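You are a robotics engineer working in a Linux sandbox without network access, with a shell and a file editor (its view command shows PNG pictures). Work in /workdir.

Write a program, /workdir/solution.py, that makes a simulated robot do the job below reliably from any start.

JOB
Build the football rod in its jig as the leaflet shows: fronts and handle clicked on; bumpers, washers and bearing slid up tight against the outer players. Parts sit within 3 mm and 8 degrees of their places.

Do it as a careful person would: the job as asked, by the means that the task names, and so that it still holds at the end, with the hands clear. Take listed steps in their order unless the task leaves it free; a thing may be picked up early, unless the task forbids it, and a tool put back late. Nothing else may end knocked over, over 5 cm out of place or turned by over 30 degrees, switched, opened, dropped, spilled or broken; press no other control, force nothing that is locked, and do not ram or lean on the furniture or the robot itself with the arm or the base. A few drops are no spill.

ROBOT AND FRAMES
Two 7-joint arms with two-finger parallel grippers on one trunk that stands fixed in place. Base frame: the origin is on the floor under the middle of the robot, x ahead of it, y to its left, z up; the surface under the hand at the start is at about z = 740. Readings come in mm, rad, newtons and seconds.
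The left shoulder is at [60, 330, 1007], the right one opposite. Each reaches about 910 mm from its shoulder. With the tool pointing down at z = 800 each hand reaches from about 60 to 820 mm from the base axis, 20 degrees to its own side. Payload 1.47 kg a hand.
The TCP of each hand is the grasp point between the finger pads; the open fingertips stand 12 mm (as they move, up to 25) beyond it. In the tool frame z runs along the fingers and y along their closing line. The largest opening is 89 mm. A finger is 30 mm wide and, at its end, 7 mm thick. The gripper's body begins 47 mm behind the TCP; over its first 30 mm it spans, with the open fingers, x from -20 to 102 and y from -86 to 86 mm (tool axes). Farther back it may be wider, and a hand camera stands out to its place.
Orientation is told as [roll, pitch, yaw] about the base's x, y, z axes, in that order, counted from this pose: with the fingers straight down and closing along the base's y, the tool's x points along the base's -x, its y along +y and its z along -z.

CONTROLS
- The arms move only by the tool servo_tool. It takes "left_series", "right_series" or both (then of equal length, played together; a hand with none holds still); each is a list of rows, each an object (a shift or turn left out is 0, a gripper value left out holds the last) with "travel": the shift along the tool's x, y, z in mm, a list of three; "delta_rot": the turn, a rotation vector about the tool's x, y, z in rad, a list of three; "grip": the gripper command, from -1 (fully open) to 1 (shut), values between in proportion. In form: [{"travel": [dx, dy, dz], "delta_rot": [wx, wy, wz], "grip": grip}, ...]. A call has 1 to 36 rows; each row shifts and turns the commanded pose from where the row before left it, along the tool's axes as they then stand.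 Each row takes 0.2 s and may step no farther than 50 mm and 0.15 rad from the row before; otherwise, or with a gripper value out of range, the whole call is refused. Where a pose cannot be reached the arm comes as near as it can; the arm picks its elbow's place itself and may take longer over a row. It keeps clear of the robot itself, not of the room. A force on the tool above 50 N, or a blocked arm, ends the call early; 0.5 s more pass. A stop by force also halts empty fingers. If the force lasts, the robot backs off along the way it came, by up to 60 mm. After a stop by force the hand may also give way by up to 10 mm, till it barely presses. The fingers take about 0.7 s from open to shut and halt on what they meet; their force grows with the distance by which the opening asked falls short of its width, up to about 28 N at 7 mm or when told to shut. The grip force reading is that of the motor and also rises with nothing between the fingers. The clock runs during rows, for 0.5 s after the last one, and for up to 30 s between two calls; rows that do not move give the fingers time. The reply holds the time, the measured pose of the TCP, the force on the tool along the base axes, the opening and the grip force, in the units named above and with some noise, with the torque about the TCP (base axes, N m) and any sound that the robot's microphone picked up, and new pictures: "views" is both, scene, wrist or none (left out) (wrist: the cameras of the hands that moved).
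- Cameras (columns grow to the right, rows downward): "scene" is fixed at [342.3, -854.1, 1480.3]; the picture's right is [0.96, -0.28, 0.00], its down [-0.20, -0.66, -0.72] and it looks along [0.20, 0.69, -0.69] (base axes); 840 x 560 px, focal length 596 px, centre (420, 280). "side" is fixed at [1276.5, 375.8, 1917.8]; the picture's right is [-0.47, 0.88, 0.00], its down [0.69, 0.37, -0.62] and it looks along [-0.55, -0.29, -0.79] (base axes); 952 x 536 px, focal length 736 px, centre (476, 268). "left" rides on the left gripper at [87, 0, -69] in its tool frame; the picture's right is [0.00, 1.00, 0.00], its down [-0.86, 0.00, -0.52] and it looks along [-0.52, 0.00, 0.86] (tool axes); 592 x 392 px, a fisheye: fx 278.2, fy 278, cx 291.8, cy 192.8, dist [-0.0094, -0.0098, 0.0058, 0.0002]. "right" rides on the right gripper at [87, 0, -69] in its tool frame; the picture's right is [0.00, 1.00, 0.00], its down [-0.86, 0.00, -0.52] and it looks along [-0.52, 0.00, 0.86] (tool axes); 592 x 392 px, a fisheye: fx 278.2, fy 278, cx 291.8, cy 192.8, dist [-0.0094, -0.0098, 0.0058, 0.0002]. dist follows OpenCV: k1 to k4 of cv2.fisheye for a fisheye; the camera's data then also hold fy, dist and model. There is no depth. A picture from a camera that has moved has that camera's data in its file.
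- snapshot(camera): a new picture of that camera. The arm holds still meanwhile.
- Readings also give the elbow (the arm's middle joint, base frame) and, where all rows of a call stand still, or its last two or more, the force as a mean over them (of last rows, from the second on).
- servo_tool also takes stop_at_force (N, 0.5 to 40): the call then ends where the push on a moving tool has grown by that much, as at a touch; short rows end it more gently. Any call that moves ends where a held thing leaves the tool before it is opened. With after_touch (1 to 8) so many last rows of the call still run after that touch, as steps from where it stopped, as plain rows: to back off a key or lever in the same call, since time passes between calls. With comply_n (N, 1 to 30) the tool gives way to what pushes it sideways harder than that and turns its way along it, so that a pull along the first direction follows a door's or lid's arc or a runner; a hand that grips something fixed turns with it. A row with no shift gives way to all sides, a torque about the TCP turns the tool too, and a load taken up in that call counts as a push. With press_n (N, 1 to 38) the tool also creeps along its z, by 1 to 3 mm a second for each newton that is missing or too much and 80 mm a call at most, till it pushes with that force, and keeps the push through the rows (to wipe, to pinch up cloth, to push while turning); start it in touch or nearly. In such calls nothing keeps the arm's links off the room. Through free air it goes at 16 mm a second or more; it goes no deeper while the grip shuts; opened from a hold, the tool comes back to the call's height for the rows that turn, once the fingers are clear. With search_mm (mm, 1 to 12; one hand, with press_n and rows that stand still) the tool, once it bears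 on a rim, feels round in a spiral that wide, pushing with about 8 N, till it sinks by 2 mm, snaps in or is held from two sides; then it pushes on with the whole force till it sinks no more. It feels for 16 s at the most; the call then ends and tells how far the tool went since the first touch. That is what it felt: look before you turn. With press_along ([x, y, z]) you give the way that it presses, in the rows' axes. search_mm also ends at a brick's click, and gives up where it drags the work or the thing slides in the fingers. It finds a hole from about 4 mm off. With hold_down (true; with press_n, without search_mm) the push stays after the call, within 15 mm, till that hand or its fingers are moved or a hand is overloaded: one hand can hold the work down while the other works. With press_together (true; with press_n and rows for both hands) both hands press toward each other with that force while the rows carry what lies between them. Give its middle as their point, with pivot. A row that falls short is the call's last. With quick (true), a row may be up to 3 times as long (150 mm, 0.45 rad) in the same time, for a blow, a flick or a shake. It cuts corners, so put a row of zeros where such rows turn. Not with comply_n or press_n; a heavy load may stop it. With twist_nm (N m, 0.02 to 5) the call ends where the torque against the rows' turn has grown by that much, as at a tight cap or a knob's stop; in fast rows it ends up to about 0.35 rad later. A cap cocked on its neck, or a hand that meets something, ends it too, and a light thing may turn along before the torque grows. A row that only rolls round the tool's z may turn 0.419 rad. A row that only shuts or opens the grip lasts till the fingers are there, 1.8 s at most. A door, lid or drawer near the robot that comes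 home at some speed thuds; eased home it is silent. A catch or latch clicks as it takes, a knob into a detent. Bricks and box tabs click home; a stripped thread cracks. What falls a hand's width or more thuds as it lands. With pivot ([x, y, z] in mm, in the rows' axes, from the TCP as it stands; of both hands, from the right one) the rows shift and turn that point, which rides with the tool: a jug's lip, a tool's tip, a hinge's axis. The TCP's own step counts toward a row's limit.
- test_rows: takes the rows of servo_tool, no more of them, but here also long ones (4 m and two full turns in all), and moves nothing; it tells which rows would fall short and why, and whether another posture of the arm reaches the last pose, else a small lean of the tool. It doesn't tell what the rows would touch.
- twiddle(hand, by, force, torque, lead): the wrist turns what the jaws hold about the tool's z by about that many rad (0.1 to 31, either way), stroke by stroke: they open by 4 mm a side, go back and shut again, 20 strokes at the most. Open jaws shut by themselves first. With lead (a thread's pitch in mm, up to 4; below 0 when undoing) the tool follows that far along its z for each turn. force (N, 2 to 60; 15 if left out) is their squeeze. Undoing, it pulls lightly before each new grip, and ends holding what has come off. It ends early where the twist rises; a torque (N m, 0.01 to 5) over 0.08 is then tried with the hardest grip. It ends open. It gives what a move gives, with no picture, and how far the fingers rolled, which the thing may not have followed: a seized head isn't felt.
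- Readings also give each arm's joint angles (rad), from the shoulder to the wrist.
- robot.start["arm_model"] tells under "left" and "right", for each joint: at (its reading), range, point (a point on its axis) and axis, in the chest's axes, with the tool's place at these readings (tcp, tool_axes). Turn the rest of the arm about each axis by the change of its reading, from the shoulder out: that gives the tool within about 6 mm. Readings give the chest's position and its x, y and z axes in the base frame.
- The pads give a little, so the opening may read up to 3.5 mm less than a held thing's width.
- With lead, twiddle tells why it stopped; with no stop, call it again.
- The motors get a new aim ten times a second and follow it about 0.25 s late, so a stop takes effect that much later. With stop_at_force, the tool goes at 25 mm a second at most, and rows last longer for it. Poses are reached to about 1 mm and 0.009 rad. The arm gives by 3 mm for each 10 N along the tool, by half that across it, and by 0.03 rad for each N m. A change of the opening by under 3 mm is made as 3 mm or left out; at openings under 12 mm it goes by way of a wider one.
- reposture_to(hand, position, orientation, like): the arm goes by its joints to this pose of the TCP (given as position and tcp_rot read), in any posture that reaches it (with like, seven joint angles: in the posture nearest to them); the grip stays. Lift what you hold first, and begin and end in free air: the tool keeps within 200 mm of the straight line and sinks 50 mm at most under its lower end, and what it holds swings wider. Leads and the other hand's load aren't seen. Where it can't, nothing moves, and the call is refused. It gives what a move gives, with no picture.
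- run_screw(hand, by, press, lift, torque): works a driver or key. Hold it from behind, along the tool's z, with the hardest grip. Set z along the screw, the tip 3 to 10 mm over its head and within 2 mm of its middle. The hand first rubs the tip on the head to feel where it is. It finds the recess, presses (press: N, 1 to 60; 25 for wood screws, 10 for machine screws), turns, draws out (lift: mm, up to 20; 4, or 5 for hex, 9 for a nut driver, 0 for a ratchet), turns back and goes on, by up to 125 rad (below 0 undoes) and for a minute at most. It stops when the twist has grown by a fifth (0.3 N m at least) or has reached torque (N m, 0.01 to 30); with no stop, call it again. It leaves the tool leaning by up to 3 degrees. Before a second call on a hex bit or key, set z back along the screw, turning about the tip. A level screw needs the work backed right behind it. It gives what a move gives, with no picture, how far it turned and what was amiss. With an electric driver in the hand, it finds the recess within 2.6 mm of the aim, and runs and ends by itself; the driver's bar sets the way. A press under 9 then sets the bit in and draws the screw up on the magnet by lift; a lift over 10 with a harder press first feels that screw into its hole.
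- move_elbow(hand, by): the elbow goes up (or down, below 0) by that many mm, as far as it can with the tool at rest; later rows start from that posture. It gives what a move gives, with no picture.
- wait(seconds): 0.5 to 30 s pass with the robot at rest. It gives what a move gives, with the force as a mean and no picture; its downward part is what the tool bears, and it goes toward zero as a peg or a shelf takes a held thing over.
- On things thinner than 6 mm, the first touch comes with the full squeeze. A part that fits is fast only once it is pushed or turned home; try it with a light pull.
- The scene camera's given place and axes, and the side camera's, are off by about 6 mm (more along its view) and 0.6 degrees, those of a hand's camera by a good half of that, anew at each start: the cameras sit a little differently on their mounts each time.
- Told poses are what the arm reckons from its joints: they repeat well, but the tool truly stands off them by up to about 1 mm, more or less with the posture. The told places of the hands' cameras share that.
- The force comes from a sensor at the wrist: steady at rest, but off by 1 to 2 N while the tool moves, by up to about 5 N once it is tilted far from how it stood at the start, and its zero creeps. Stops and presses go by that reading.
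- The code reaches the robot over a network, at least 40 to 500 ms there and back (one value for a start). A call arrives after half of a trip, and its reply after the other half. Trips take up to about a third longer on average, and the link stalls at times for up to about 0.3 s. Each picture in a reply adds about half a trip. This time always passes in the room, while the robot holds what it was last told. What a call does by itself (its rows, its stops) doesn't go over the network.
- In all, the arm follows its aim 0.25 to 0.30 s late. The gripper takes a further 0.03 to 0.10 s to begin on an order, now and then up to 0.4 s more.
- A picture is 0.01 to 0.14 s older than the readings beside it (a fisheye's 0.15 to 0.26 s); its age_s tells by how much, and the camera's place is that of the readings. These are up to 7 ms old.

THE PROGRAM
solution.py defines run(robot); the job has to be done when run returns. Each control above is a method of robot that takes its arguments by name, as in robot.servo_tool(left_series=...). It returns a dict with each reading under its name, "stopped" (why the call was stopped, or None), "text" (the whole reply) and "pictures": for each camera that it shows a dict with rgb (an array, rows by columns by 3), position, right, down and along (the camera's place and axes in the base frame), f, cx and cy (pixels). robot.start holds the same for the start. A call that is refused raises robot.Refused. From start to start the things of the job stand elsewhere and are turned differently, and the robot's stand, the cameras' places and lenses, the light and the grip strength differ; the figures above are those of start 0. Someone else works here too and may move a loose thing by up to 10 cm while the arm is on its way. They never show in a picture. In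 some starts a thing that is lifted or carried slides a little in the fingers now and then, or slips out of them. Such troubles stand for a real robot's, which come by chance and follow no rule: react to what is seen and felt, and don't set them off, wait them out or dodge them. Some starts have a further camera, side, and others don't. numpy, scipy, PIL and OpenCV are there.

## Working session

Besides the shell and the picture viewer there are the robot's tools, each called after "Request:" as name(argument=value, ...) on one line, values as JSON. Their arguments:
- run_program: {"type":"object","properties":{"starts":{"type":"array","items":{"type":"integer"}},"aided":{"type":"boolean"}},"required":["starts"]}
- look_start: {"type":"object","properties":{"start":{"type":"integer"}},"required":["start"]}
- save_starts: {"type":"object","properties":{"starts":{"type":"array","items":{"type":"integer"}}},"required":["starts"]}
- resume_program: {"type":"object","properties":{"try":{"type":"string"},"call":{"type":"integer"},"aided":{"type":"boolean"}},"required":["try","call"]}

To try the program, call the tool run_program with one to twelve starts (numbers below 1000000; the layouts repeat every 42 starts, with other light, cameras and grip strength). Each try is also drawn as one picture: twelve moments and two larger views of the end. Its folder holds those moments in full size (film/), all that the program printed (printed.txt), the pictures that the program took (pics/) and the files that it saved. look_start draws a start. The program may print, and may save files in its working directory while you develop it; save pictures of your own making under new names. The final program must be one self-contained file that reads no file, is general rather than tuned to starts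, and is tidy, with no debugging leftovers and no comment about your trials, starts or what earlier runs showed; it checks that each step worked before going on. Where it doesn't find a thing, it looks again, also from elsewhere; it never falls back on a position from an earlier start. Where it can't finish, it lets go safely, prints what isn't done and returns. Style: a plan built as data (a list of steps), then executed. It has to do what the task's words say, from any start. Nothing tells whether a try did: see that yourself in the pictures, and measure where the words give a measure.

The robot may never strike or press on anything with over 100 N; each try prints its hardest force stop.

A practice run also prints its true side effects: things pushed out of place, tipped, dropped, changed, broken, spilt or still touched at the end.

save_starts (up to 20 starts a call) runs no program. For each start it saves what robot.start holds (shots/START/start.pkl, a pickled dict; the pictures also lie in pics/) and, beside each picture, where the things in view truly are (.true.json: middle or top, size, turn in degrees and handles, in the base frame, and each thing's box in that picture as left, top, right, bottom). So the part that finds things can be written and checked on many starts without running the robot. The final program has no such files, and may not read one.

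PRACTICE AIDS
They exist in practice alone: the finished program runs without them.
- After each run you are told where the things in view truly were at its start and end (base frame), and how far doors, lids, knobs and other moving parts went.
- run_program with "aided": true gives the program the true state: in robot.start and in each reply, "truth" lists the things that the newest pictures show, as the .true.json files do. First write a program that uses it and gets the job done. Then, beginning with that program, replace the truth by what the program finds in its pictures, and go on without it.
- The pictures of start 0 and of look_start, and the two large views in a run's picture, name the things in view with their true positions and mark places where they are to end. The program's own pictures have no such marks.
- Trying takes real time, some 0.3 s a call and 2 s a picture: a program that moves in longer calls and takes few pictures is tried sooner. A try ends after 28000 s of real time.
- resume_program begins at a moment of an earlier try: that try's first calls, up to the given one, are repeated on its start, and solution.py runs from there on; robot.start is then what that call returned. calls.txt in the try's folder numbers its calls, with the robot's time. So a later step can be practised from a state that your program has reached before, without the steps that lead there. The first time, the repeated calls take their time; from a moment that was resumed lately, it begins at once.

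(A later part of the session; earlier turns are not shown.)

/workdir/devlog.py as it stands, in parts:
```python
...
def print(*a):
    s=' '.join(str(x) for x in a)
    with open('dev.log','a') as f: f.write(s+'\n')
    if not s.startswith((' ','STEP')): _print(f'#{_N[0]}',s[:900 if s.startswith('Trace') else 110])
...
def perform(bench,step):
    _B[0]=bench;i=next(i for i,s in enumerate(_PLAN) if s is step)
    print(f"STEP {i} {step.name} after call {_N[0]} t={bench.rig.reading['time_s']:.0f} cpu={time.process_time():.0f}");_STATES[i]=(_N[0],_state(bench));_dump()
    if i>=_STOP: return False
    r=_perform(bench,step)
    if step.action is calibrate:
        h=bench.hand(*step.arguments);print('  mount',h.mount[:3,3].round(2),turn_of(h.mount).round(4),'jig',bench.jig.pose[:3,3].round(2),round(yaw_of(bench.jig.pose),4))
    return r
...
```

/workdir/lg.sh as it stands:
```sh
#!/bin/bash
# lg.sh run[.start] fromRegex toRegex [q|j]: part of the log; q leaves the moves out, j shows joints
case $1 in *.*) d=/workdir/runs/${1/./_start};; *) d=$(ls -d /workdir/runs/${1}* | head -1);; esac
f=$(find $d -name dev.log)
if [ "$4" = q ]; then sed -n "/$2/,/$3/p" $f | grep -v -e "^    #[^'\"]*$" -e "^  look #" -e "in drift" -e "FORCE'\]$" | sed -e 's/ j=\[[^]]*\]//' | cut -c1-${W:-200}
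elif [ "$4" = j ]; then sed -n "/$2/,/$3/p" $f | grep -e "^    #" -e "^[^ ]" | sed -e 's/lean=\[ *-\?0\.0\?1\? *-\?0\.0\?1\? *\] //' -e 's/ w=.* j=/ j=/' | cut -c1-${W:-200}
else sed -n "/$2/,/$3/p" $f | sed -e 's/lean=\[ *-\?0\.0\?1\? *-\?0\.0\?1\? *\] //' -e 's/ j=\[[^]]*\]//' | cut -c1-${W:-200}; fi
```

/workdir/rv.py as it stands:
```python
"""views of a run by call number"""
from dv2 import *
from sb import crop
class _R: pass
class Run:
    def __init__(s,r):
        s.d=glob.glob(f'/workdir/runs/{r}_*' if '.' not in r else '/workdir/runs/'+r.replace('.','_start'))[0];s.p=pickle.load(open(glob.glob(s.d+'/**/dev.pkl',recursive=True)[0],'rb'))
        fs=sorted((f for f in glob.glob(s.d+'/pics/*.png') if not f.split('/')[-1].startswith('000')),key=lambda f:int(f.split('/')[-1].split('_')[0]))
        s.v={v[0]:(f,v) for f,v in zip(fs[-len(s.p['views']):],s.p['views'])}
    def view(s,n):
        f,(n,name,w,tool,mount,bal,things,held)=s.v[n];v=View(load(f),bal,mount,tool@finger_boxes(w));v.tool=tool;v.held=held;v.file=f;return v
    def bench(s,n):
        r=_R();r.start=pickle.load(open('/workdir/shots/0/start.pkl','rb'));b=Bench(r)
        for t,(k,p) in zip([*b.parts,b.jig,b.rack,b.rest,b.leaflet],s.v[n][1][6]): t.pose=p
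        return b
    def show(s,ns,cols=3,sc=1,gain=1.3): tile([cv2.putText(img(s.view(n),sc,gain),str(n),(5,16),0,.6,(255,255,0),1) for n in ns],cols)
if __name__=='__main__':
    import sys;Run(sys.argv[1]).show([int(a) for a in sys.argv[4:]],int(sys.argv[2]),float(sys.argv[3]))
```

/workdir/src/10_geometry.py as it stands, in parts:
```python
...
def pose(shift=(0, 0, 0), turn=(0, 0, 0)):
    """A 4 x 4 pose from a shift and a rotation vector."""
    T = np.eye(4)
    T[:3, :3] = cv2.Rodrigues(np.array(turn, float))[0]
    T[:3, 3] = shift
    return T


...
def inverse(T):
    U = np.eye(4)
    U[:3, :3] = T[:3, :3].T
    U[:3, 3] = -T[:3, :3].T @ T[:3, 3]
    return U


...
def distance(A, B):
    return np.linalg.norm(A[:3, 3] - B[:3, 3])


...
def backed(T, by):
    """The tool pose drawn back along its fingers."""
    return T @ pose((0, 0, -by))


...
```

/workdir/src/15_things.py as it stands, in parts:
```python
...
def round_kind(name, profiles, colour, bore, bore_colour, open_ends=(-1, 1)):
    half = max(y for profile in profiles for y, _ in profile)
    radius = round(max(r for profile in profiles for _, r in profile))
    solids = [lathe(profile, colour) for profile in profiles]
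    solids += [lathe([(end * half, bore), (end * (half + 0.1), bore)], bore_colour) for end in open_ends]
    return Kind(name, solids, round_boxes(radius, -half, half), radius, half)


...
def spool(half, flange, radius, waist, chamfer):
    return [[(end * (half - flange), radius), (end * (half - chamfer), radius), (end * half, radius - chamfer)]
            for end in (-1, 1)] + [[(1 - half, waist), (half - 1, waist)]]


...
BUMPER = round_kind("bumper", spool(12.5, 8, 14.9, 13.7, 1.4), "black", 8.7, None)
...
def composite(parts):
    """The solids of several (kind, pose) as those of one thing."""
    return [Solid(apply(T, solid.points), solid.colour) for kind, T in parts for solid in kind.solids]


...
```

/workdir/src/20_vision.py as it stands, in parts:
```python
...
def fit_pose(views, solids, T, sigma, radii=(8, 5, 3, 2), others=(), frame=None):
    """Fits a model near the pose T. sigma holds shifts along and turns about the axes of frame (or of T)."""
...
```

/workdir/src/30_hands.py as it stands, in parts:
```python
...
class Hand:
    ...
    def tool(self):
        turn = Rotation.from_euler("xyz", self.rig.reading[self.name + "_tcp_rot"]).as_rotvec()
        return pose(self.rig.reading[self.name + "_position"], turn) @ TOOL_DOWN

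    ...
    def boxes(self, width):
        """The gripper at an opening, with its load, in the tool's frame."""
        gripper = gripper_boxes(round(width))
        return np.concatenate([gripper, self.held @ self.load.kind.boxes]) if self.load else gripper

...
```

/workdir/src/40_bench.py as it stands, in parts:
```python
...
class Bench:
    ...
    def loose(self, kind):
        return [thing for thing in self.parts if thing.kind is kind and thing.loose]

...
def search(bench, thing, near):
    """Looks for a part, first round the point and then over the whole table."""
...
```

View /workdir/tmp/a.png

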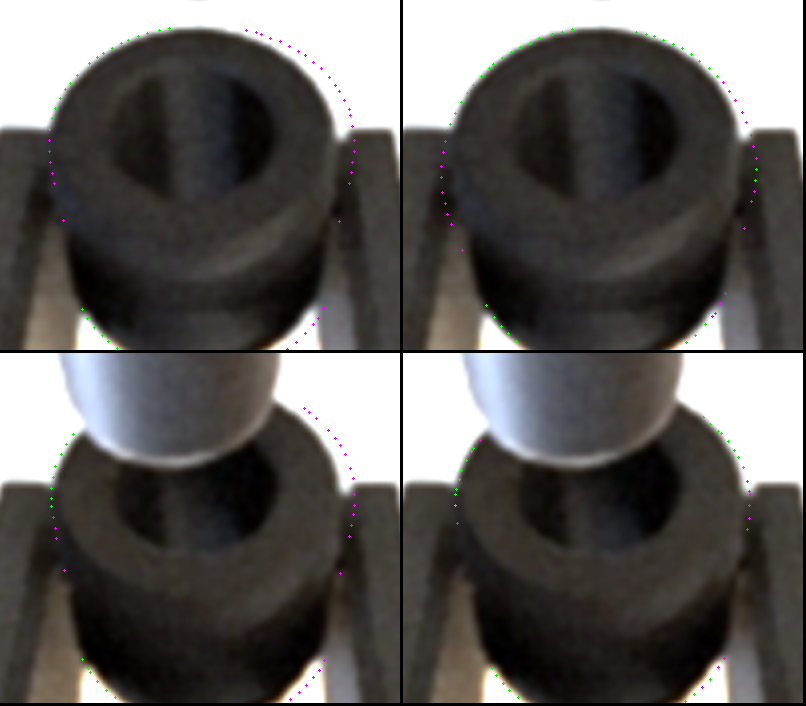

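```bash
cd /workdir && cat > m27.py <<'E'
from rv import *
import re
np.set_printoptions(suppress=True,precision=2)
def loads(r,kind):
    R=Run(r);L=open(R.d+'/dev.log').read().split('\n')
    for i,l in enumerate(L):
        if l.startswith('  look_at_load') and f' {kind} at' in l:
            n=int(re.search(r'#(\d+)',L[i-1]).group(1));t=re.search(r'truth \[([^\]]*)\] yaw (\S+) tilt (\S+)',l)
            yield R,n,t and np.array([float(x) for x in t.group(1).split(',')]),t and t.group(3)
if __name__=='__main__':
  for r in ('016.3','016.5','016.7','013.1','012.0'):
    try: items=list(loads(r,'bumper'))
    except Exception as e: continue
    for R,n,tr,tilt in items:
        v=R.view(n);w=R.v[n][1][2];b=R.bench(n);th=min(b.loose(BUMPER),key=lambda t:distance(t.pose,v.tool));E=v.tool@v.held;pads=backed(v.tool,-18);s=f'{r} {n} w={w} tilt {tilt}'
        for sx,sz,col in ((1,1,None),(w/30,1,None),(w/30-.015,1,None),(w/30-.015,1.02,None),(w/30-.015,1,'hole')):
            K=round_kind("bumper", spool(12.5, 8, 14.9, 13.7, 1.4), "black", 8.7, col)
            sol=composite([(K,np.diag([sx,1,sz,1.]))])
            f=max((fit_pose([v],sol,pads@pose((x,0,z),t*Y)@inverse(pads)@E,(4,.3,4,.01,.12,.02),(12,8,5,3,2),b.boxes(th),pads) for x,z,t in product((-4,0,4),(-3,0,3),(-.15,0,.15))),key=lambda f:f.agreement)
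            s+=f' |{f.agreement:.2f} {(f.pose[:3,3]-tr)[1:].round(1)} {np.degrees(f.pose[2,1]):.0f}'
        print(s)
E
python m27.py
```

```text
016.3 202 w=28.1 tilt 90 |0.94 [ 1.4 -0.9] 4 |0.89 [-0.3  0.7] -2 |0.87 [-0.6  1.1] -2 |0.86 [-0.7  1. ] -6 |0.79 [-0.4  1. ] 2
016.3 248 w=29.1 tilt 90 |0.93 [-1.3 -1.4] 3 |0.91 [-0.7 -0.7] 4 |0.88 [ 0.1 -0. ] -2 |0.87 [-0.6 -0.8] -2 |0.80 [-0.2 -0.1] 1
016.5 198 w=28.8 tilt 90 |0.96 [ 0.2 -1.5] 4 |0.94 [-0.6 -0.7] 4 |0.89 [-1.  -0.4] 1 |0.89 [-0.3 -1.2] -0 |0.79 [-0.7 -0.6] 2
016.5 261 w=28.5 tilt 90 |0.89 [-0.9 -2.2] 9 |0.87 [-0.3 -1.8] 3 |0.85 [ 0.7 -1. ] -4 |0.85 [ 0.1 -1.6] -3 |0.70 [ 0.1 -1.4] 2
016.5 267 w=28.5 tilt 94 |0.92 [-1.5 -2.8] 2 |0.90 [-0.7 -2.1] -2 |0.87 [ 0.4 -1.3] -7 |0.90 [ 0.1 -1.7] -9 |0.70 [-0.2 -1.7] -2
016.5 275 w=28.0 tilt 94 |0.94 [-0.5 -1.7] 2 |0.88 [ 1.1 -0.4] -5 |0.83 [1.6 0. ] -6 |0.83 [ 1.1 -0.6] -7 |0.69 [ 1.3 -0.1] -2
016.5 281 w=28.0 tilt 94 |0.94 [-0.7 -2.9] 3 |0.88 [ 1.1 -1.5] -5 |0.84 [ 1.4 -1.2] -6 |0.83 [ 1.5 -1.3] -9 |0.68 [ 1.1 -1.3] -3
016.7 259 w=28.8 tilt 90 |0.96 [ 1.3 -0.6] 3 |0.93 [0.4 0.3] -2 |0.87 [-0.1  0.8] -4 |0.89 [ 0.7 -0.1] -2 |0.80 [0.7 0.2] 2
016.7 267 w=28.8 tilt 87 |0.99 [ 1.8 -1.1] 3 |0.96 [ 0.7 -0.1] 1 |0.87 [0.1 0.2] -6 |0.86 [ 0.8 -0.5] -4 |0.80 [ 0.7 -0.2] -1
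016.7 305 w=28.8 tilt 90 |0.70 [0.2 1.6] 11 |0.86 [-1.5 -0.3] 1 |0.84 [-1.  0.] -0 |0.85 [-1.9 -0.7] -2 |0.74 [-0.9  0.2] 2
016.7 313 w=28.8 tilt 104 |0.82 [-1.7 -0. ] -9 |0.84 [0.2 0.4] -10 |0.84 [2.7 1.6] -4 |0.84 [2.2 1.4] -4 |0.82 [0.6 0.3] -13
016.7 318 w=28.8 tilt 104 |0.82 [-1.5 -0.1] -8 |0.81 [0.4 0.4] -10 |0.82 [2.8 1.5] -5 |0.83 [1.8 0.9] -8 |0.80 [1.2 0.4] -13
016.7 326 w=28.8 tilt 104 |0.86 [-2.5 -0.5] -10 |0.83 [0.2 0.2] -10 |0.84 [2.2 1.2] -6 |0.84 [1.6 0.7] -7 |0.82 [1.  0.2] -13
```

```bash
cd /workdir && for s in 3 5 7; do echo "== $s"; W=230 ./lg.sh 016.$s "STEP 13" "built" q | grep -v -e plan_grasp -e "in gap_of" -e "in refit" -e "scan in" | sed -e 's/ x\[[^]]*\]//' -e 's/truth.*tilt/tilt/' -e 's/look_at_load: //' -e 's/ at \[[^]]*\]//' -e 's/in start_on_rod//' -e 's/after call//' -e 's/\] \[[^]]*\]/]/'| cut -c1-140; done
```

```text
== 3
STEP 13 slide the left bumper on  194 t=353 cpu=39
  best 0.94 first 0.66 n=28 in tool [ 5.   0.1 19.3] bumper y[ 0.   -1.    0.08] tilt 90 err [-0.1  1.5 -1. ] (1s)
  fit rod  a=0.85/61 d=[-1.  -1.1  0.1] tilt 90 err [ 0.3 -0.5  0.2]
  gap_of: 1.9
  gap_of: -0.5
STEP 14 slide the right bumper on  238 t=420 cpu=41
  best 0.93 first 0.68 n=28 in tool [ 5.3 -0.3 18.9] bumper y[0.   1.   0.07] tilt 90 err [-0.4 -1.4 -1.5] (1s)
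  fit rod  a=0.85/175 d=[ 0.7 -0.7 -0.6] tilt 90 err [-0.  -0.2 -0.5]
  gap_of: 22.2 (1s)
  gap_of: -0.5
STEP 15 slide the left washer on  304 t=528 cpu=44
  best 0.51 first 0.32 n=28 in tool [ 2.2  0.1 19.1] washer y[-0.   -0.98 -0.2 ] tilt 90 err [0.7 1.  1.7] (1s)
  fit rod  a=0.80/41 d=[-0.9 -1.6  0.1] tilt 90 err [0.2 0.  0.2]
  gap_of: 1.1
STEP 16 slide the right washer on  334 t=572 cpu=46
  best 0.94 first 0.68 n=28 in tool [ 1.6 -0.2 22.5] washer y[ 0.    1.   -0.03] tilt 89 err [-0.4  0.1 -0.9]
  fit rod  a=0.90/169 d=[ 0.3  0.8 -0.5] tilt 90 err [-0.5  0.2 -0.4]
  gap_of: 0.0
STEP 17 slide the bearing on  367 t=634 cpu=47
  best 0.80 first 0.80 n=2 in tool [-0.6  0.1 16.2] bearing y[0.01 1.   0.  ] tilt 90 err [-0.  -0.5  0.1]
  fit rod  a=0.85/176 d=[-0.4  1.3 -0.6] tilt 90 err [-0.8 -0.2 -0.5]
  best 0.79 first 0.79 n=2 in tool [-0.6 -0.1 16.2] bearing y[-0.01  1.    0.  ] tilt 90 err [-0.  -0.2 -0.3]
  fit rod  a=0.91/176 d=[-0.7 -0.7 -0.6] tilt 90 err [-0.9 -0.3 -0.5]
  gap_of: -0.1
STEP 18 click the handle on  419 t=715 cpu=48
  best 0.79 first 0.54 n=28 in tool [ 1.1 -0.4 16.7] handle y[-0.02  1.   -0.02] tilt 90 err [ 0.2 -0.6 -0.8] (2s)
  fit rod  a=0.86/83 d=[-1.   1.9 -0.3] tilt 90 err [-1.8  0.4 -0.1]
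  best 0.79 first 0.79 n=2 in tool [ 1.1 -0.4 16.7] handle y[-0.  1.  0.] tilt 92 err [ 0.3 -0.8 -1.1]
  fit rod  a=0.91/78 d=[-0.9  1.8 -0.2] tilt 90 err [-1.7  0.2 -0.1]
  best 0.79 first 0.78 n=2 in tool [ 0.9 -0.5 16.6] handle y[-0.    1.   -0.01] tilt 91 err [ 0.1 -1.2 -0.9]
  fit rod  a=0.96/78 d=[-1.1  1.6 -0.2] tilt 90 err [-1.8  0.  -0.1]
  best 0.82 first 0.81 n=2 in tool [ 0.6 -0.6 16.6] handle y[-0.  1.  0.] tilt 91 err [ 0.2 -0.3 -0.4]
  fit rod  a=0.90/79 d=[-1.   1.5 -0.2] tilt 90 err [-1.8 -0.1 -0.1]
    #460 773s r n=2  p=[544.9, -390.5, 811.3] yaw=-1.58 lean=[ 0.03 -0.  ] w=31.6 g=27.8 F=[0.5, -11.8, -0.5]
  gap_of: 0.9
STEP 19 see that the right side is still tight  467 t=782 cpu=51
  gap_of: -0.1
STEP 20 see that the left side is still tight  469 t=784 cpu=51
  gap_of: 1.8
  gap_of: -0.3
The football rod is built.
== 5
STEP 13 slide the left bumper on  191 t=344 cpu=33
  best 0.93 first 0.80 n=2 in tool [ 5.   0.1 18.4] bumper y[-0.   -1.    0.07] tilt 90 err [-0.1  0.2 -1.5]
  fit rod  a=0.63/60 d=[-0.4  1.7 -0.1] tilt 90 err [ 0.7 -0.9 -0.4]
  gap_of: 4.9
  gap_of: -0.4
STEP 14 slide the right bumper on  235 t=407 cpu=33
    #244 433s r n=36  p=[664.1, -284.1, 794.5] yaw=2.62 lean=[ 0.06 -0.01] w=27.2 g=0.6 F=[0.8, 0.5, 1.9]
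  examine: bumper y[ 0.87 -0.5  -0.  ] tilt 90 err [ 1.3  0.5 -0.2] (2s)
slide the right bumper on: the bumper slipped out of the fingers
  best 0.89 first 0.50 n=28 in tool [ 5.4  0.2 20.1] bumper y[0.   1.   0.07] tilt 90 err [ 0.3 -1.2 -2.8] (1s)
  fit rod  a=0.91/172 d=[ 0.3 -1.  -0.8] tilt 90 err [ 0.7  0.9 -1.1]
  best 0.91 first 0.89 n=2 in tool [ 5.5  0.3 20.1] bumper y[-0.  1. -0.] tilt 94 err [ 0.6 -1.5 -2.8]
  fit rod  a=0.90/173 d=[ 0.3  1.1 -0.8] tilt 90 err [ 0.7  1.  -1.1]
  best 0.94 first 0.94 n=2 in tool [ 5.5  0.3 20.1] bumper y[-0.  1.  0.] tilt 94 err [ 0.9 -0.6 -1.9]
  fit rod  a=0.92/172 d=[-0.   1.4 -0.8] tilt 90 err [ 0.5  1.3 -1.2]
  best 0.95 first 0.95 n=2 in tool [ 5.   0.3 20. ] bumper y[-0.  1.  0.] tilt 94 err [ 0.8 -0.8 -3.1]
  fit rod  a=0.93/175 d=[-0.8  1.1 -0.9] tilt 90 err [ 0.   1.  -1.2]
  gap_of: 2.2
  gap_of: -0.4
STEP 15 slide the left washer on  320 t=546 cpu=40
  best 0.94 first 0.93 n=2 in tool [ 2.6 -0.  20.4] washer y[-0.   -1.   -0.01] tilt 90 err [-0.1 -0.2  0.2]
  fit rod  a=0.87/39 d=[-0.8  0.6  0. ] tilt 90 err [ 1.1 -0.7 -0.3]
  gap_of: -0.3
STEP 16 slide the right washer on  344 t=582 cpu=40
  best 0.70 first 0.00 n=28 in tool [-4.9  0.   9.1] washer y[-0.    0.99  0.13] tilt 90 err [ 0.4 -6.7 -6.4]
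  fit rod  a=0.92/172 d=[-0.6  0.2 -0.5] tilt 90 err [-0.1  0.1 -0.8]
  best 0.77 first 0.77 n=2 in tool [-5.1  0.1  9.1] washer y[-0.01  1.    0.  ] tilt 82 err [ 0.5 -7.1 -5.8]
  fit rod  a=0.98/195 d=[-1.   1.1 -0.9] tilt 90 err [ 0.   1.  -1.2]
  best 0.90 first 0.43 n=28 in tool [-0.5  0.3  4.8] washer y[-0.01  0.92 -0.38] tilt 67 err [ 0.7 -1.7 -2.1]
  fit rod  a=0.99/196 d=[-1.   1.  -0.8] tilt 90 err [ 0.   0.9 -1.1]
  best 0.95 first 0.95 n=2 in tool [-0.4  0.1  4.8] washer y[-0.  1. -0.] tilt 89 err [ 1.2 -0.7 -2.5]
  fit rod  a=0.92/170 d=[-1.4  1.3 -0.8] tilt 90 err [-0.7  1.2 -1.1]
  gap_of: 0.1
STEP 17 slide the bearing on  402 t=672 cpu=43
  best 0.90 first 0.70 n=28 in tool [-0.4  0.2 17.4] bearing y[0.   1.   0.03] tilt 90 err [ 1.2 -0.4 -1.2] (2s)
  fit rod  a=0.92/171 d=[-1.6  1.  -1. ] tilt 90 err [-0.8  0.9 -1.3]
  best 0.86 first 0.86 n=2 in tool [-0.8  0.5 17.4] bearing y[-0.01  1.   -0.  ] tilt 88 err [ 0.6  0.  -0.8]
  fit rod  a=0.93/176 d=[-0.7 -1.1 -0.8] tilt 90 err [ 0.1  0.8 -1.1]
  gap_of: -0.3
STEP 18 click the handle on  462 t=764 cpu=46
  best 0.72 first 0.60 n=28 in tool [ 0.7  0.7 17. ] handle y[-0.    1.   -0.03] tilt 90 err [ 1.2  0.1 -1.1] (2s)
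  fit rod  a=0.87/82 d=[-1.2  1.5 -0.2] tilt 90 err [-0.9  1.4 -0.6]
  best 0.77 first 0.77 n=2 in tool [ 0.6  0.4 16.9] handle y[-0.  1. -0.] tilt 92 err [ 0.4  0.2 -0.8]
  fit rod  a=0.88/78 d=[-1.7  1.4 -0.2] tilt 90 err [-1.4  1.3 -0.5]
  best 0.77 first 0.76 n=2 in tool [ 0.4  0.2 16.8] handle y[-0.01  1.   -0.  ] tilt 91 err [ 0.6  0.9 -1.2]
  fit rod  a=0.91/79 d=[-1.6  1.3 -0.2] tilt 90 err [-1.3  1.2 -0.5]
  best 0.76 first 0.76 n=2 in tool [ 0.5  0.2 16.7] handle y[-0.01  1.    0.  ] tilt 92 err [ 1.   0.9 -0.7]
  fit rod  a=0.86/79 d=[-1.4  1.4 -0.2] tilt 90 err [-1.1  1.2 -0.5]
    #504 825s r n=2  p=[545.4, -489.1, 810.8] yaw=-1.57 lean=[0.03 0.  ] w=31.7 g=28.3 F=[0.0, -10.2, 0.3]
  gap_of: 2.1
STEP 19 see that the right side is still tight  512 t=834 cpu=49
  gap_of: 0.7
STEP 20 see that the left side is still tight  514 t=837 cpu=50
  gap_of: 1.3
The football rod is built.
== 7
STEP 13 slide the left bumper on  240 t=441 cpu=51
    #246 456s l n=32  p=[591.1, 284.5, 813.6] yaw=1.57 lean=[ 0. -0.] w=27.2 g=0.1 F=[-0.3, 0.8, -0.1]
  examine: bumper y[-0.07  1.    0.  ] tilt 90 err [-0.5  0.2 -0. ] (2s)
slide the left bumper on: the bumper slipped out of the fingers
  best 0.96 first 0.79 n=2 in tool [ 5.4  0.2 19.1] bumper y[-0.   -1.    0.05] tilt 90 err [-0.4  1.5 -0.7]
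  fit rod  a=0.42/60 d=[ 2.  -1.4  0. ] tilt 90 err [-3.4  0.6  0. ]
  best 0.96 first 0.94 n=2 in tool [ 5.7  0.2 19.1] bumper y[-0. -1. -0.] tilt 87 err [-0.2  1.4 -0.9]
  fit rod  a=0.80/61 d=[-1.2  0.1  0.1] tilt 90 err [0.  0.1 0.1]
  gap_of: -0.1
STEP 14 slide the right bumper on  292 t=516 cpu=55
  best 0.73 first 0.47 n=28 in tool [11.4 -0.4 16. ] bumper y[-0.01  0.97  0.25] tilt 90 err [-0.7  1.   2.4] (2s)
  fit rod  a=0.97/182 d=[-0.7  0.1 -0.4] tilt 90 err [-1.7  0.3 -0.4]
  best 0.70 first 0.70 n=2 in tool [11.3 -0.6 16. ] bumper y[-0.  1.  0.] tilt 104 err [-1.   1.7  1.7]
  fit rod  a=0.85/289 d=[-1.2  1.4 -0.4] tilt 90 err [-1.5 -0.4 -0.5]
  best 0.76 first 0.75 n=2 in tool [11.2 -0.7 16. ] bumper y[-0.  1.  0.] tilt 104 err [-1.4  1.9  1.7]
  fit rod  a=0.82/298 d=[-1.2  1.4 -0.4] tilt 90 err [-1.4 -0.4 -0.4]
  best 0.88 first 0.64 n=28 in tool [ 7.4 -0.6 20.7] bumper y[-0.    0.96 -0.29] tilt 104 err [-0.8 -3.9 -1.3] (1s)
  fit rod  a=0.86/290 d=[-1.   1.4 -0.4] tilt 90 err [-1.3 -0.4 -0.4]
  gap_of: -0.0 (2s)
STEP 15 slide the left washer on  348 t=616 cpu=61
  best 0.92 first 0.92 n=2 in tool [ 3.5 -0.  20.8] washer y[ 0. -1. -0.] tilt 90 err [-0.5  1.2  0.1]
  fit rod  a=0.33/39 d=[ 1.  -0.9  0. ] tilt 90 err [-2.2 -1.   0. ]
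  best 0.91 first 0.91 n=2 in tool [ 2.9 -0.  20.9] washer y[ 0.   -1.   -0.01] tilt 90 err [-0.8  1.5 -0.2]
  fit rod  a=0.75/40 d=[-1.3 -0.7  0. ] tilt 90 err [0.1 0.9 0. ]
  gap_of: 1.3
STEP 16 slide the right washer on  377 t=662 cpu=61
  best 0.87 first 0.68 n=28 in tool [ 1.7 -0.4 21.6] washer y[-0.01  1.   -0.02] tilt 90 err [-0.6 -1.1 -0.7] (1s)
  fit rod  a=0.91/181 d=[-0.4 -0.5 -0.5] tilt 90 err [-1.7 -0.3 -0.6]
  gap_of: 0.1
STEP 17 slide the bearing on  408 t=718 cpu=63
  best 0.89 first 0.70 n=2 in tool [-1.3 -0.4 17. ] bearing y[-0.01  1.    0.04] tilt 90 err [-0.5 -0.7 -0.4]
  fit rod  a=0.92/186 d=[-1.5  1.4 -0.8] tilt 90 err [-2.4 -0.5 -0.8]
  best 0.92 first 0.88 n=2 in tool [-1.2 -0.6 16.9] bearing y[-0.  1.  0.] tilt 88 err [-0.9 -1.  -0.5]
  fit rod  a=0.94/188 d=[-1.4 -0.9 -0.7] tilt 90 err [-2.4 -0.7 -0.7]
  gap_of: 64.6
  gap_of: -0.2
STEP 18 click the handle on  526 t=875 cpu=64
  best 0.77 first 0.71 n=2 in tool [ 2.1 -0.2 15.8] handle y[-0.01  1.   -0.01] tilt 90 err [-1.3 -0.4  0.2]
  fit rod  a=0.87/86 d=[-2.3  2.  -0.2] tilt 90 err [-3.4  0.2 -0.3]
    #538 898s r n=1  p=[593.8, -554.8, 812.4] yaw=-1.57 lean=[ 0. -0.] w=0.0 g=22.0 F=[-0.8, -0.3, -0.8]
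  examine: handle y[ 0.01  1.   -0.  ] tilt 90 err [-1.5 -0.6  0.1] (1s)
click the handle on: the handle slipped out of the fingers
  best 0.73 first 0.72 n=2 in tool [-0.3 -0.3 15.9] handle y[-0.    1.   -0.01] tilt 90 err [-0.9 -1.   0.1]
  fit rod  a=0.88/88 d=[-2.2  1.7 -0.3] tilt 90 err [-3.4 -0.1 -0.3]
    #563 942s r n=2  p=[593.8, -489.0, 811.5] yaw=-1.57 lean=[0.01 0.  ] w=31.6 g=27.7 F=[-0.6, -8.9, -1.7]
  gap_of: 1.5
STEP 19 see that the right side is still tight  571 t=951 cpu=68
  gap_of: 0.4
STEP 20 see that the left side is still tight  573 t=954 cpu=68
  gap_of: 2.3
  gap_of: -0.2
The football rod is built.
```

```bash
cd /workdir && W=120 ./lg.sh 016.7 "STEP 17" "STEP 18" | grep "^    #" | sed -e 's/ g=[^ ]*//' -e 's/ [0-9]*s r//' | sed -n '18,84p' | awk 'NR<22 || NR%6==0'; W=120 ./lg.sh 016.3 "STEP 14" "STEP 15" | grep "^    #" | sed -e 's/ g=[^ ]*//' -e 's/ [0-9]*s r//' | sed -n '14,42p'
```

```text
    #429 n=7 saf p=[595.1, -505.8, 812.1] yaw=-1.57 lean=[-0.04  0.  ] w=37.6 F=[-0.4, -1.2, -0.7] ['stopp
    #430 n=2  p=[595.3, -505.7, 812.3] yaw=-1.58 lean=[-0.04  0.  ] w=37.6 F=[-1.0, -4.8, -1.7] 
    #431 n=2  p=[595.4, -504.7, 812.3] yaw=-1.58 lean=[-0.04  0.  ] w=37.6 F=[-0.1, -7.1, -1.5] 
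    #432 n=2  p=[595.2, -503.1, 812.5] yaw=-1.58 lean=[-0.04  0.  ] w=37.6 F=[-0.8, -9.0, -1.1] 
    #433 n=3 saf p=[594.9, -502.9, 812.6] yaw=-1.58 lean=[-0.05  0.  ] w=37.6 F=[-0.1, -13.5, -1.2] 
    #434 n=2  p=[595.1, -501.4, 812.8] yaw=-1.59 lean=[-0.04  0.01] w=37.6 F=[-0.9, -14.8, -0.7] 
    #435 n=2  p=[594.8, -500.6, 812.7] yaw=-1.59 lean=[-0.04  0.  ] w=37.6 F=[-0.3, -18.3, -1.2] 
    #436 n=2  p=[594.9, -500.4, 812.6] yaw=-1.58 lean=[-0.05  0.01] w=37.6 F=[-0.2, -20.8, -0.6] 
    #437 n=2  p=[595.0, -498.3, 812.5] yaw=-1.58 lean=[-0.04 -0.  ] w=37.6 F=[-1.5, -22.1, -0.3] 
    #438 n=3 saf p=[594.8, -495.2, 812.4] yaw=-1.58 lean=[-0.04  0.  ] w=37.6 F=[-0.2, -24.4, -1.1] 
    #439 n=4 saf p=[595.3, -488.2, 812.3] yaw=-1.58 lean=[-0.04  0.  ] w=37.6 F=[-0.9, -24.3, -0.8] 
    #440 n=8 saf p=[595.0, -484.3, 811.8] yaw=-1.59 lean=[-0.04  0.01] w=37.6 F=[-0.5, 2.9, -2.2] ['stoppe
    #441 n=5 saf p=[594.8, -481.7, 812.4] yaw=-1.59 lean=[-0.04  0.  ] w=37.6 F=[-0.3, -1.3, -2.4] ['stopp
    #442 n=4 saf p=[595.1, -481.6, 811.9] yaw=-1.59 lean=[-0.04  0.  ] w=37.6 F=[-0.6, -1.6, -2.2] ['stopp
    #443 n=2  p=[594.9, -481.6, 812.6] yaw=-1.59 lean=[-0.04  0.  ] w=37.6 F=[-0.1, -4.5, -2.7] 
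    #444 n=2  p=[595.2, -481.4, 812.5] yaw=-1.59 lean=[-0.04  0.  ] w=37.6 F=[-0.3, -7.6, -2.1] 
    #445 n=2  p=[595.2, -481.4, 812.2] yaw=-1.58 lean=[-0.04  0.  ] w=37.6 F=[0.0, -10.5, -1.9] 
    #446 n=2  p=[594.9, -481.3, 812.2] yaw=-1.58 lean=[-0.04 -0.  ] w=37.6 F=[-0.2, -14.8, -1.6] 
    #447 n=2  p=[594.8, -481.2, 812.4] yaw=-1.58 lean=[-0.04  0.  ] w=37.6 F=[-0.2, -17.2, -2.0] 
    #448 n=2  p=[594.4, -481.0, 812.8] yaw=-1.58 lean=[-0.04  0.  ] w=37.6 F=[0.1, -21.3, -2.0] 
    #449 n=2  p=[594.7, -480.7, 812.6] yaw=-1.58 lean=[-0.05  0.  ] w=37.6 F=[-1.1, -24.4, -1.3] 
    #452 n=8 saf p=[595.7, -467.2, 811.8] yaw=-1.58 lean=[-0.04  0.  ] w=37.6 F=[-0.4, 2.4, -2.3] ['stoppe
    #458 n=2  p=[595.0, -464.3, 812.3] yaw=-1.58 lean=[-0.04  0.  ] w=37.6 F=[-1.0, -14.4, -1.5] 
    #464 n=2  p=[595.3, -457.0, 811.8] yaw=-1.58 lean=[-0.04 -0.  ] w=37.6 F=[-0.6, -1.9, -2.0] 
    #470 n=2  p=[595.0, -456.6, 812.5] yaw=-1.58 lean=[-0.04  0.  ] w=37.6 F=[-0.6, -17.4, -1.8] 
    #476 n=8 saf p=[595.6, -389.9, 811.9] yaw=-1.58 lean=[-0.03  0.01] w=37.6 F=[-1.2, -24.0, -0.6] 
    #482 n=2  p=[595.1, -336.1, 811.8] yaw=-1.58 lean=[-0.04 -0.01] w=37.6 F=[-0.5, -8.5, -0.8] 
    #488 n=2  p=[595.0, -331.9, 811.8] yaw=-1.58 lean=[-0.04  0.01] w=37.6 F=[-0.5, -23.9, -0.9] 
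    #494 n=1  p=[594.9, -325.5, 811.8] yaw=-1.57 lean=[-0.03  0.  ] w=37.6 F=[0.3, 0.3, -2.9] 
    #254 n=2  p=[547.2, -404.4, 814.5] yaw=-1.56 lean=[-0.07 -0.  ] w=29.6 F=[0.0, -3.1, -0.8] 
    #255 n=5 saf p=[546.5, -404.4, 814.3] yaw=-1.56 lean=[-0.07 -0.  ] w=29.6 F=[0.0, -1.4, -0.9] ['stopped
    #256 n=2  p=[547.5, -404.4, 814.5] yaw=-1.56 lean=[-0.07  0.  ] w=29.6 F=[0.1, -5.6, -1.3] 
    #257 n=2  p=[546.4, -403.9, 815.1] yaw=-1.56 lean=[-0.07  0.  ] w=29.6 F=[0.7, -9.7, -1.5] 
    #258 n=2  p=[546.3, -403.7, 815.1] yaw=-1.57 lean=[-0.08  0.  ] w=29.6 F=[0.1, -12.8, -0.8] 
    #259 n=2  p=[546.3, -400.0, 814.9] yaw=-1.57 lean=[-0.07 -0.01] w=29.6 F=[-0.1, -11.7, -0.7] 
    #260 n=5 saf p=[546.9, -398.5, 815.0] yaw=-1.56 lean=[-0.07 -0.01] w=29.6 F=[0.5, 0.2, -0.1] ['stopped 
    #261 n=2  p=[547.2, -395.6, 814.7] yaw=-1.56 lean=[-0.06  0.  ] w=29.6 F=[0.2, -0.2, 0.6] 
    #262 n=4 saf p=[547.3, -394.5, 814.8] yaw=-1.57 lean=[-0.06  0.  ] w=29.6 F=[-0.2, -1.3, 0.0] ['stopped
    #263 n=2  p=[546.5, -394.1, 814.7] yaw=-1.56 lean=[-0.07 -0.  ] w=29.6 F=[-0.2, -4.9, 1.3] 
    #264 n=2  p=[546.1, -394.0, 815.1] yaw=-1.56 lean=[-0.08 -0.  ] w=29.6 F=[0.7, -10.1, -0.7] 
    #265 n=2  p=[546.2, -394.0, 814.9] yaw=-1.57 lean=[-0.07  0.  ] w=29.6 F=[0.4, -12.3, 0.0] 
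    #266 n=2  p=[546.3, -393.4, 814.9] yaw=-1.57 lean=[-0.08  0.  ] w=29.6 F=[0.2, -15.9, -0.6] 
    #267 n=2  p=[546.8, -388.4, 814.5] yaw=-1.56 lean=[-0.07 -0.  ] w=29.6 F=[-0.1, -13.6, -0.3] 
    #268 n=7 saf p=[547.3, -382.0, 814.9] yaw=-1.56 lean=[-0.07 -0.  ] w=29.6 F=[0.3, -0.1, -0.2] ['stopped
    #269 n=8 saf p=[548.0, -379.2, 814.8] yaw=-1.55 lean=[-0.06 -0.  ] w=29.6 F=[0.0, -1.1, 0.1] ['stopped 
    #270 n=4 saf p=[547.9, -379.0, 814.8] yaw=-1.56 lean=[-0.06 -0.  ] w=29.6 F=[-0.2, -0.7, -0.3] ['stoppe
    #271 n=2  p=[547.6, -378.9, 814.8] yaw=-1.57 lean=[-0.07 -0.  ] w=29.6 F=[0.4, -4.6, -0.2] 
    #272 n=2  p=[547.2, -378.6, 814.7] yaw=-1.56 lean=[-0.08  0.  ] w=29.6 F=[0.7, -8.6, 0.1] 
    #273 n=2  p=[546.2, -378.1, 814.9] yaw=-1.57 lean=[-0.07  0.  ] w=29.6 F=[0.7, -11.9, -0.6] 
    #274 n=2  p=[547.6, -366.1, 814.0] yaw=-1.55 lean=[-0.06 -0.  ] w=29.1 F=[-0.4, 0.5, 0.4] 
    #275 n=8 saf p=[546.3, -336.9, 814.5] yaw=-1.55 lean=[-0.06 -0.  ] w=29.1 F=[0.1, 0.1, -0.2] 
    #276 n=8 saf p=[546.9, -292.4, 814.5] yaw=-1.56 lean=[-0.07  0.  ] w=29.1 F=[0.2, 0.0, -0.1] 
    #277 n=8 saf p=[546.8, -247.3, 814.6] yaw=-1.56 lean=[-0.07  0.  ] w=29.1 F=[0.3, -0.2, -0.1] 
    #278 n=8 saf p=[546.8, -202.0, 814.9] yaw=-1.57 lean=[-0.07  0.  ] w=29.1 F=[0.2, 0.1, -0.3] 
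    #279 n=8 saf p=[546.4, -157.4, 814.5] yaw=-1.57 lean=[-0.07  0.  ] w=29.1 F=[0.2, -0.1, -0.1] 
    #280 n=8 saf p=[545.8, -137.1, 814.5] yaw=-1.56 lean=[-0.07 -0.  ] w=29.1 F=[0.1, 0.0, -0.1] 
    #281 n=2  p=[546.1, -135.5, 814.9] yaw=-1.57 lean=[-0.07  0.  ] w=29.1 F=[0.0, 0.0, -0.3] 
    #282 n=3  p=[546.6, -131.6, 814.9] yaw=-1.57 lean=[-0.07  0.  ] w=29.1 F=[0.2, -0.1, -0.1] 
```

```bash
cd /workdir && W=170 ./lg.sh 016.5 "STEP 16" "STEP 17" | head -17 | sed -e 's/ g=[^ ]*//'; python rv.py 016.5 3 0.6 347 355 372
```

```text
STEP 16 slide the right washer on after call 344 t=582 cpu=40
  plan_grasp: right washer [671.   2.] cost 0.46 tool [ 0. -3. 21.] [ 0. -0.  0.] yaw -1.6 open 46.0
    #345 586s l n=13  p=[330.7, 480.0, 1000.4] yaw=1.56 w=59.5 F=[-0.4, 0.1, -0.6] 
    #346 590s r n=15  p=[672.0, -0.6, 831.9] yaw=-1.65 w=46.4 F=[-0.3, 0.1, -0.3] 
  look #347 right by take/fetch w=46.4
  fit washer in refit a=0.88/49 d=[1.  0.9 0. ] [-0.  -0.  -0.7] at [672.3   3.1 764. ] truth [672.0, 1.0, 764.0] yaw 175.0 tilt 90 err [0.3 2.1 0. ]
    #348 592s r n=1  p=[672.4, -0.0, 810.8] yaw=-1.67 w=46.4 F=[0.1, -0.1, -0.7] 
    #349 594s r n=1  p=[672.3, 0.3, 807.7] yaw=-1.67 w=46.4 F=[-0.1, 0.0, -0.3] 
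    #350 594s r n=1  p=[672.2, 0.3, 807.8] yaw=-1.67 w=46.4 F=[0.0, 0.0, -0.4] 
    #351 595s r n=1  p=[671.6, -0.4, 808.7] yaw=-1.67 w=46.4 F=[-0.4, 0.0, -0.2] 
    #352 597s r n=4 saf p=[671.2, 0.1, 784.2] yaw=-1.67 w=46.4 F=[-0.1, 0.2, -0.7] 
    #353 598s r n=1  p=[671.2, 0.2, 784.2] yaw=-1.67 w=31.7 F=[0.0, 0.0, -0.6] 
    #354 606s r n=36  p=[633.1, -322.2, 794.6] yaw=-1.57 w=30.7 F=[-0.3, 0.1, -0.3] 
    #355 611s r n=24  p=[547.3, -520.8, 814.7] yaw=-1.57 w=30.4 F=[0.1, 0.2, -0.5] 
  look #356 right by look_at_load/g w=30.4
  look_at_load: best 0.70 first 0.00 n=28 in tool [-4.9  0.   9.1] washer at [ 547.4 -525.7  805.6] x[1.   0.   0.01] y[-0.    0.99  0.13] truth [547.0, -519.0, 812.0] ya
  fit rod in start_on_rod a=0.92/172 d=[-0.6  0.2 -0.5] [-0.  0. -0.] at [ 545.9 -123.9  795.2] truth [546.0, -124.0, 796.0] yaw 180.0 tilt 90 err [-0.1  0.1 -0.8]Traceback (most recent call last):
  File "/workdir/rv.py", line 18, in <module>
    import sys;Run(sys.argv[1]).show([int(a) for a in sys.argv[4:]],int(sys.argv[2]),float(sys.argv[3]))
               ~~~~~~~~~~~~~~~~~~~~~^^^^^^^^^^^^^^^^^^^^^^^^^^^^^^^^^^^^^^^^^^^^^^^^^^^^^^^^^^^^^^^^^^^^
  File "/workdir/rv.py", line 16, in show
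    def show(s,ns,cols=3,sc=1,gain=1.3): tile([cv2.putText(img(s.view(n),sc,gain),str(n),(5,16),0,.6,(255,255,0),1) for n in ns],cols)
                                                               ~~~~~~^^^
  File "/workdir/rv.py", line 11, in view
    f,(n,name,w,tool,mount,bal,things,held)=s.v[n];v=View(load(f),bal,mount,tool@finger_boxes(w));v.tool=tool;v.held=held;v.file=f;return v
                                            ~~~^^^
KeyError: 355
```

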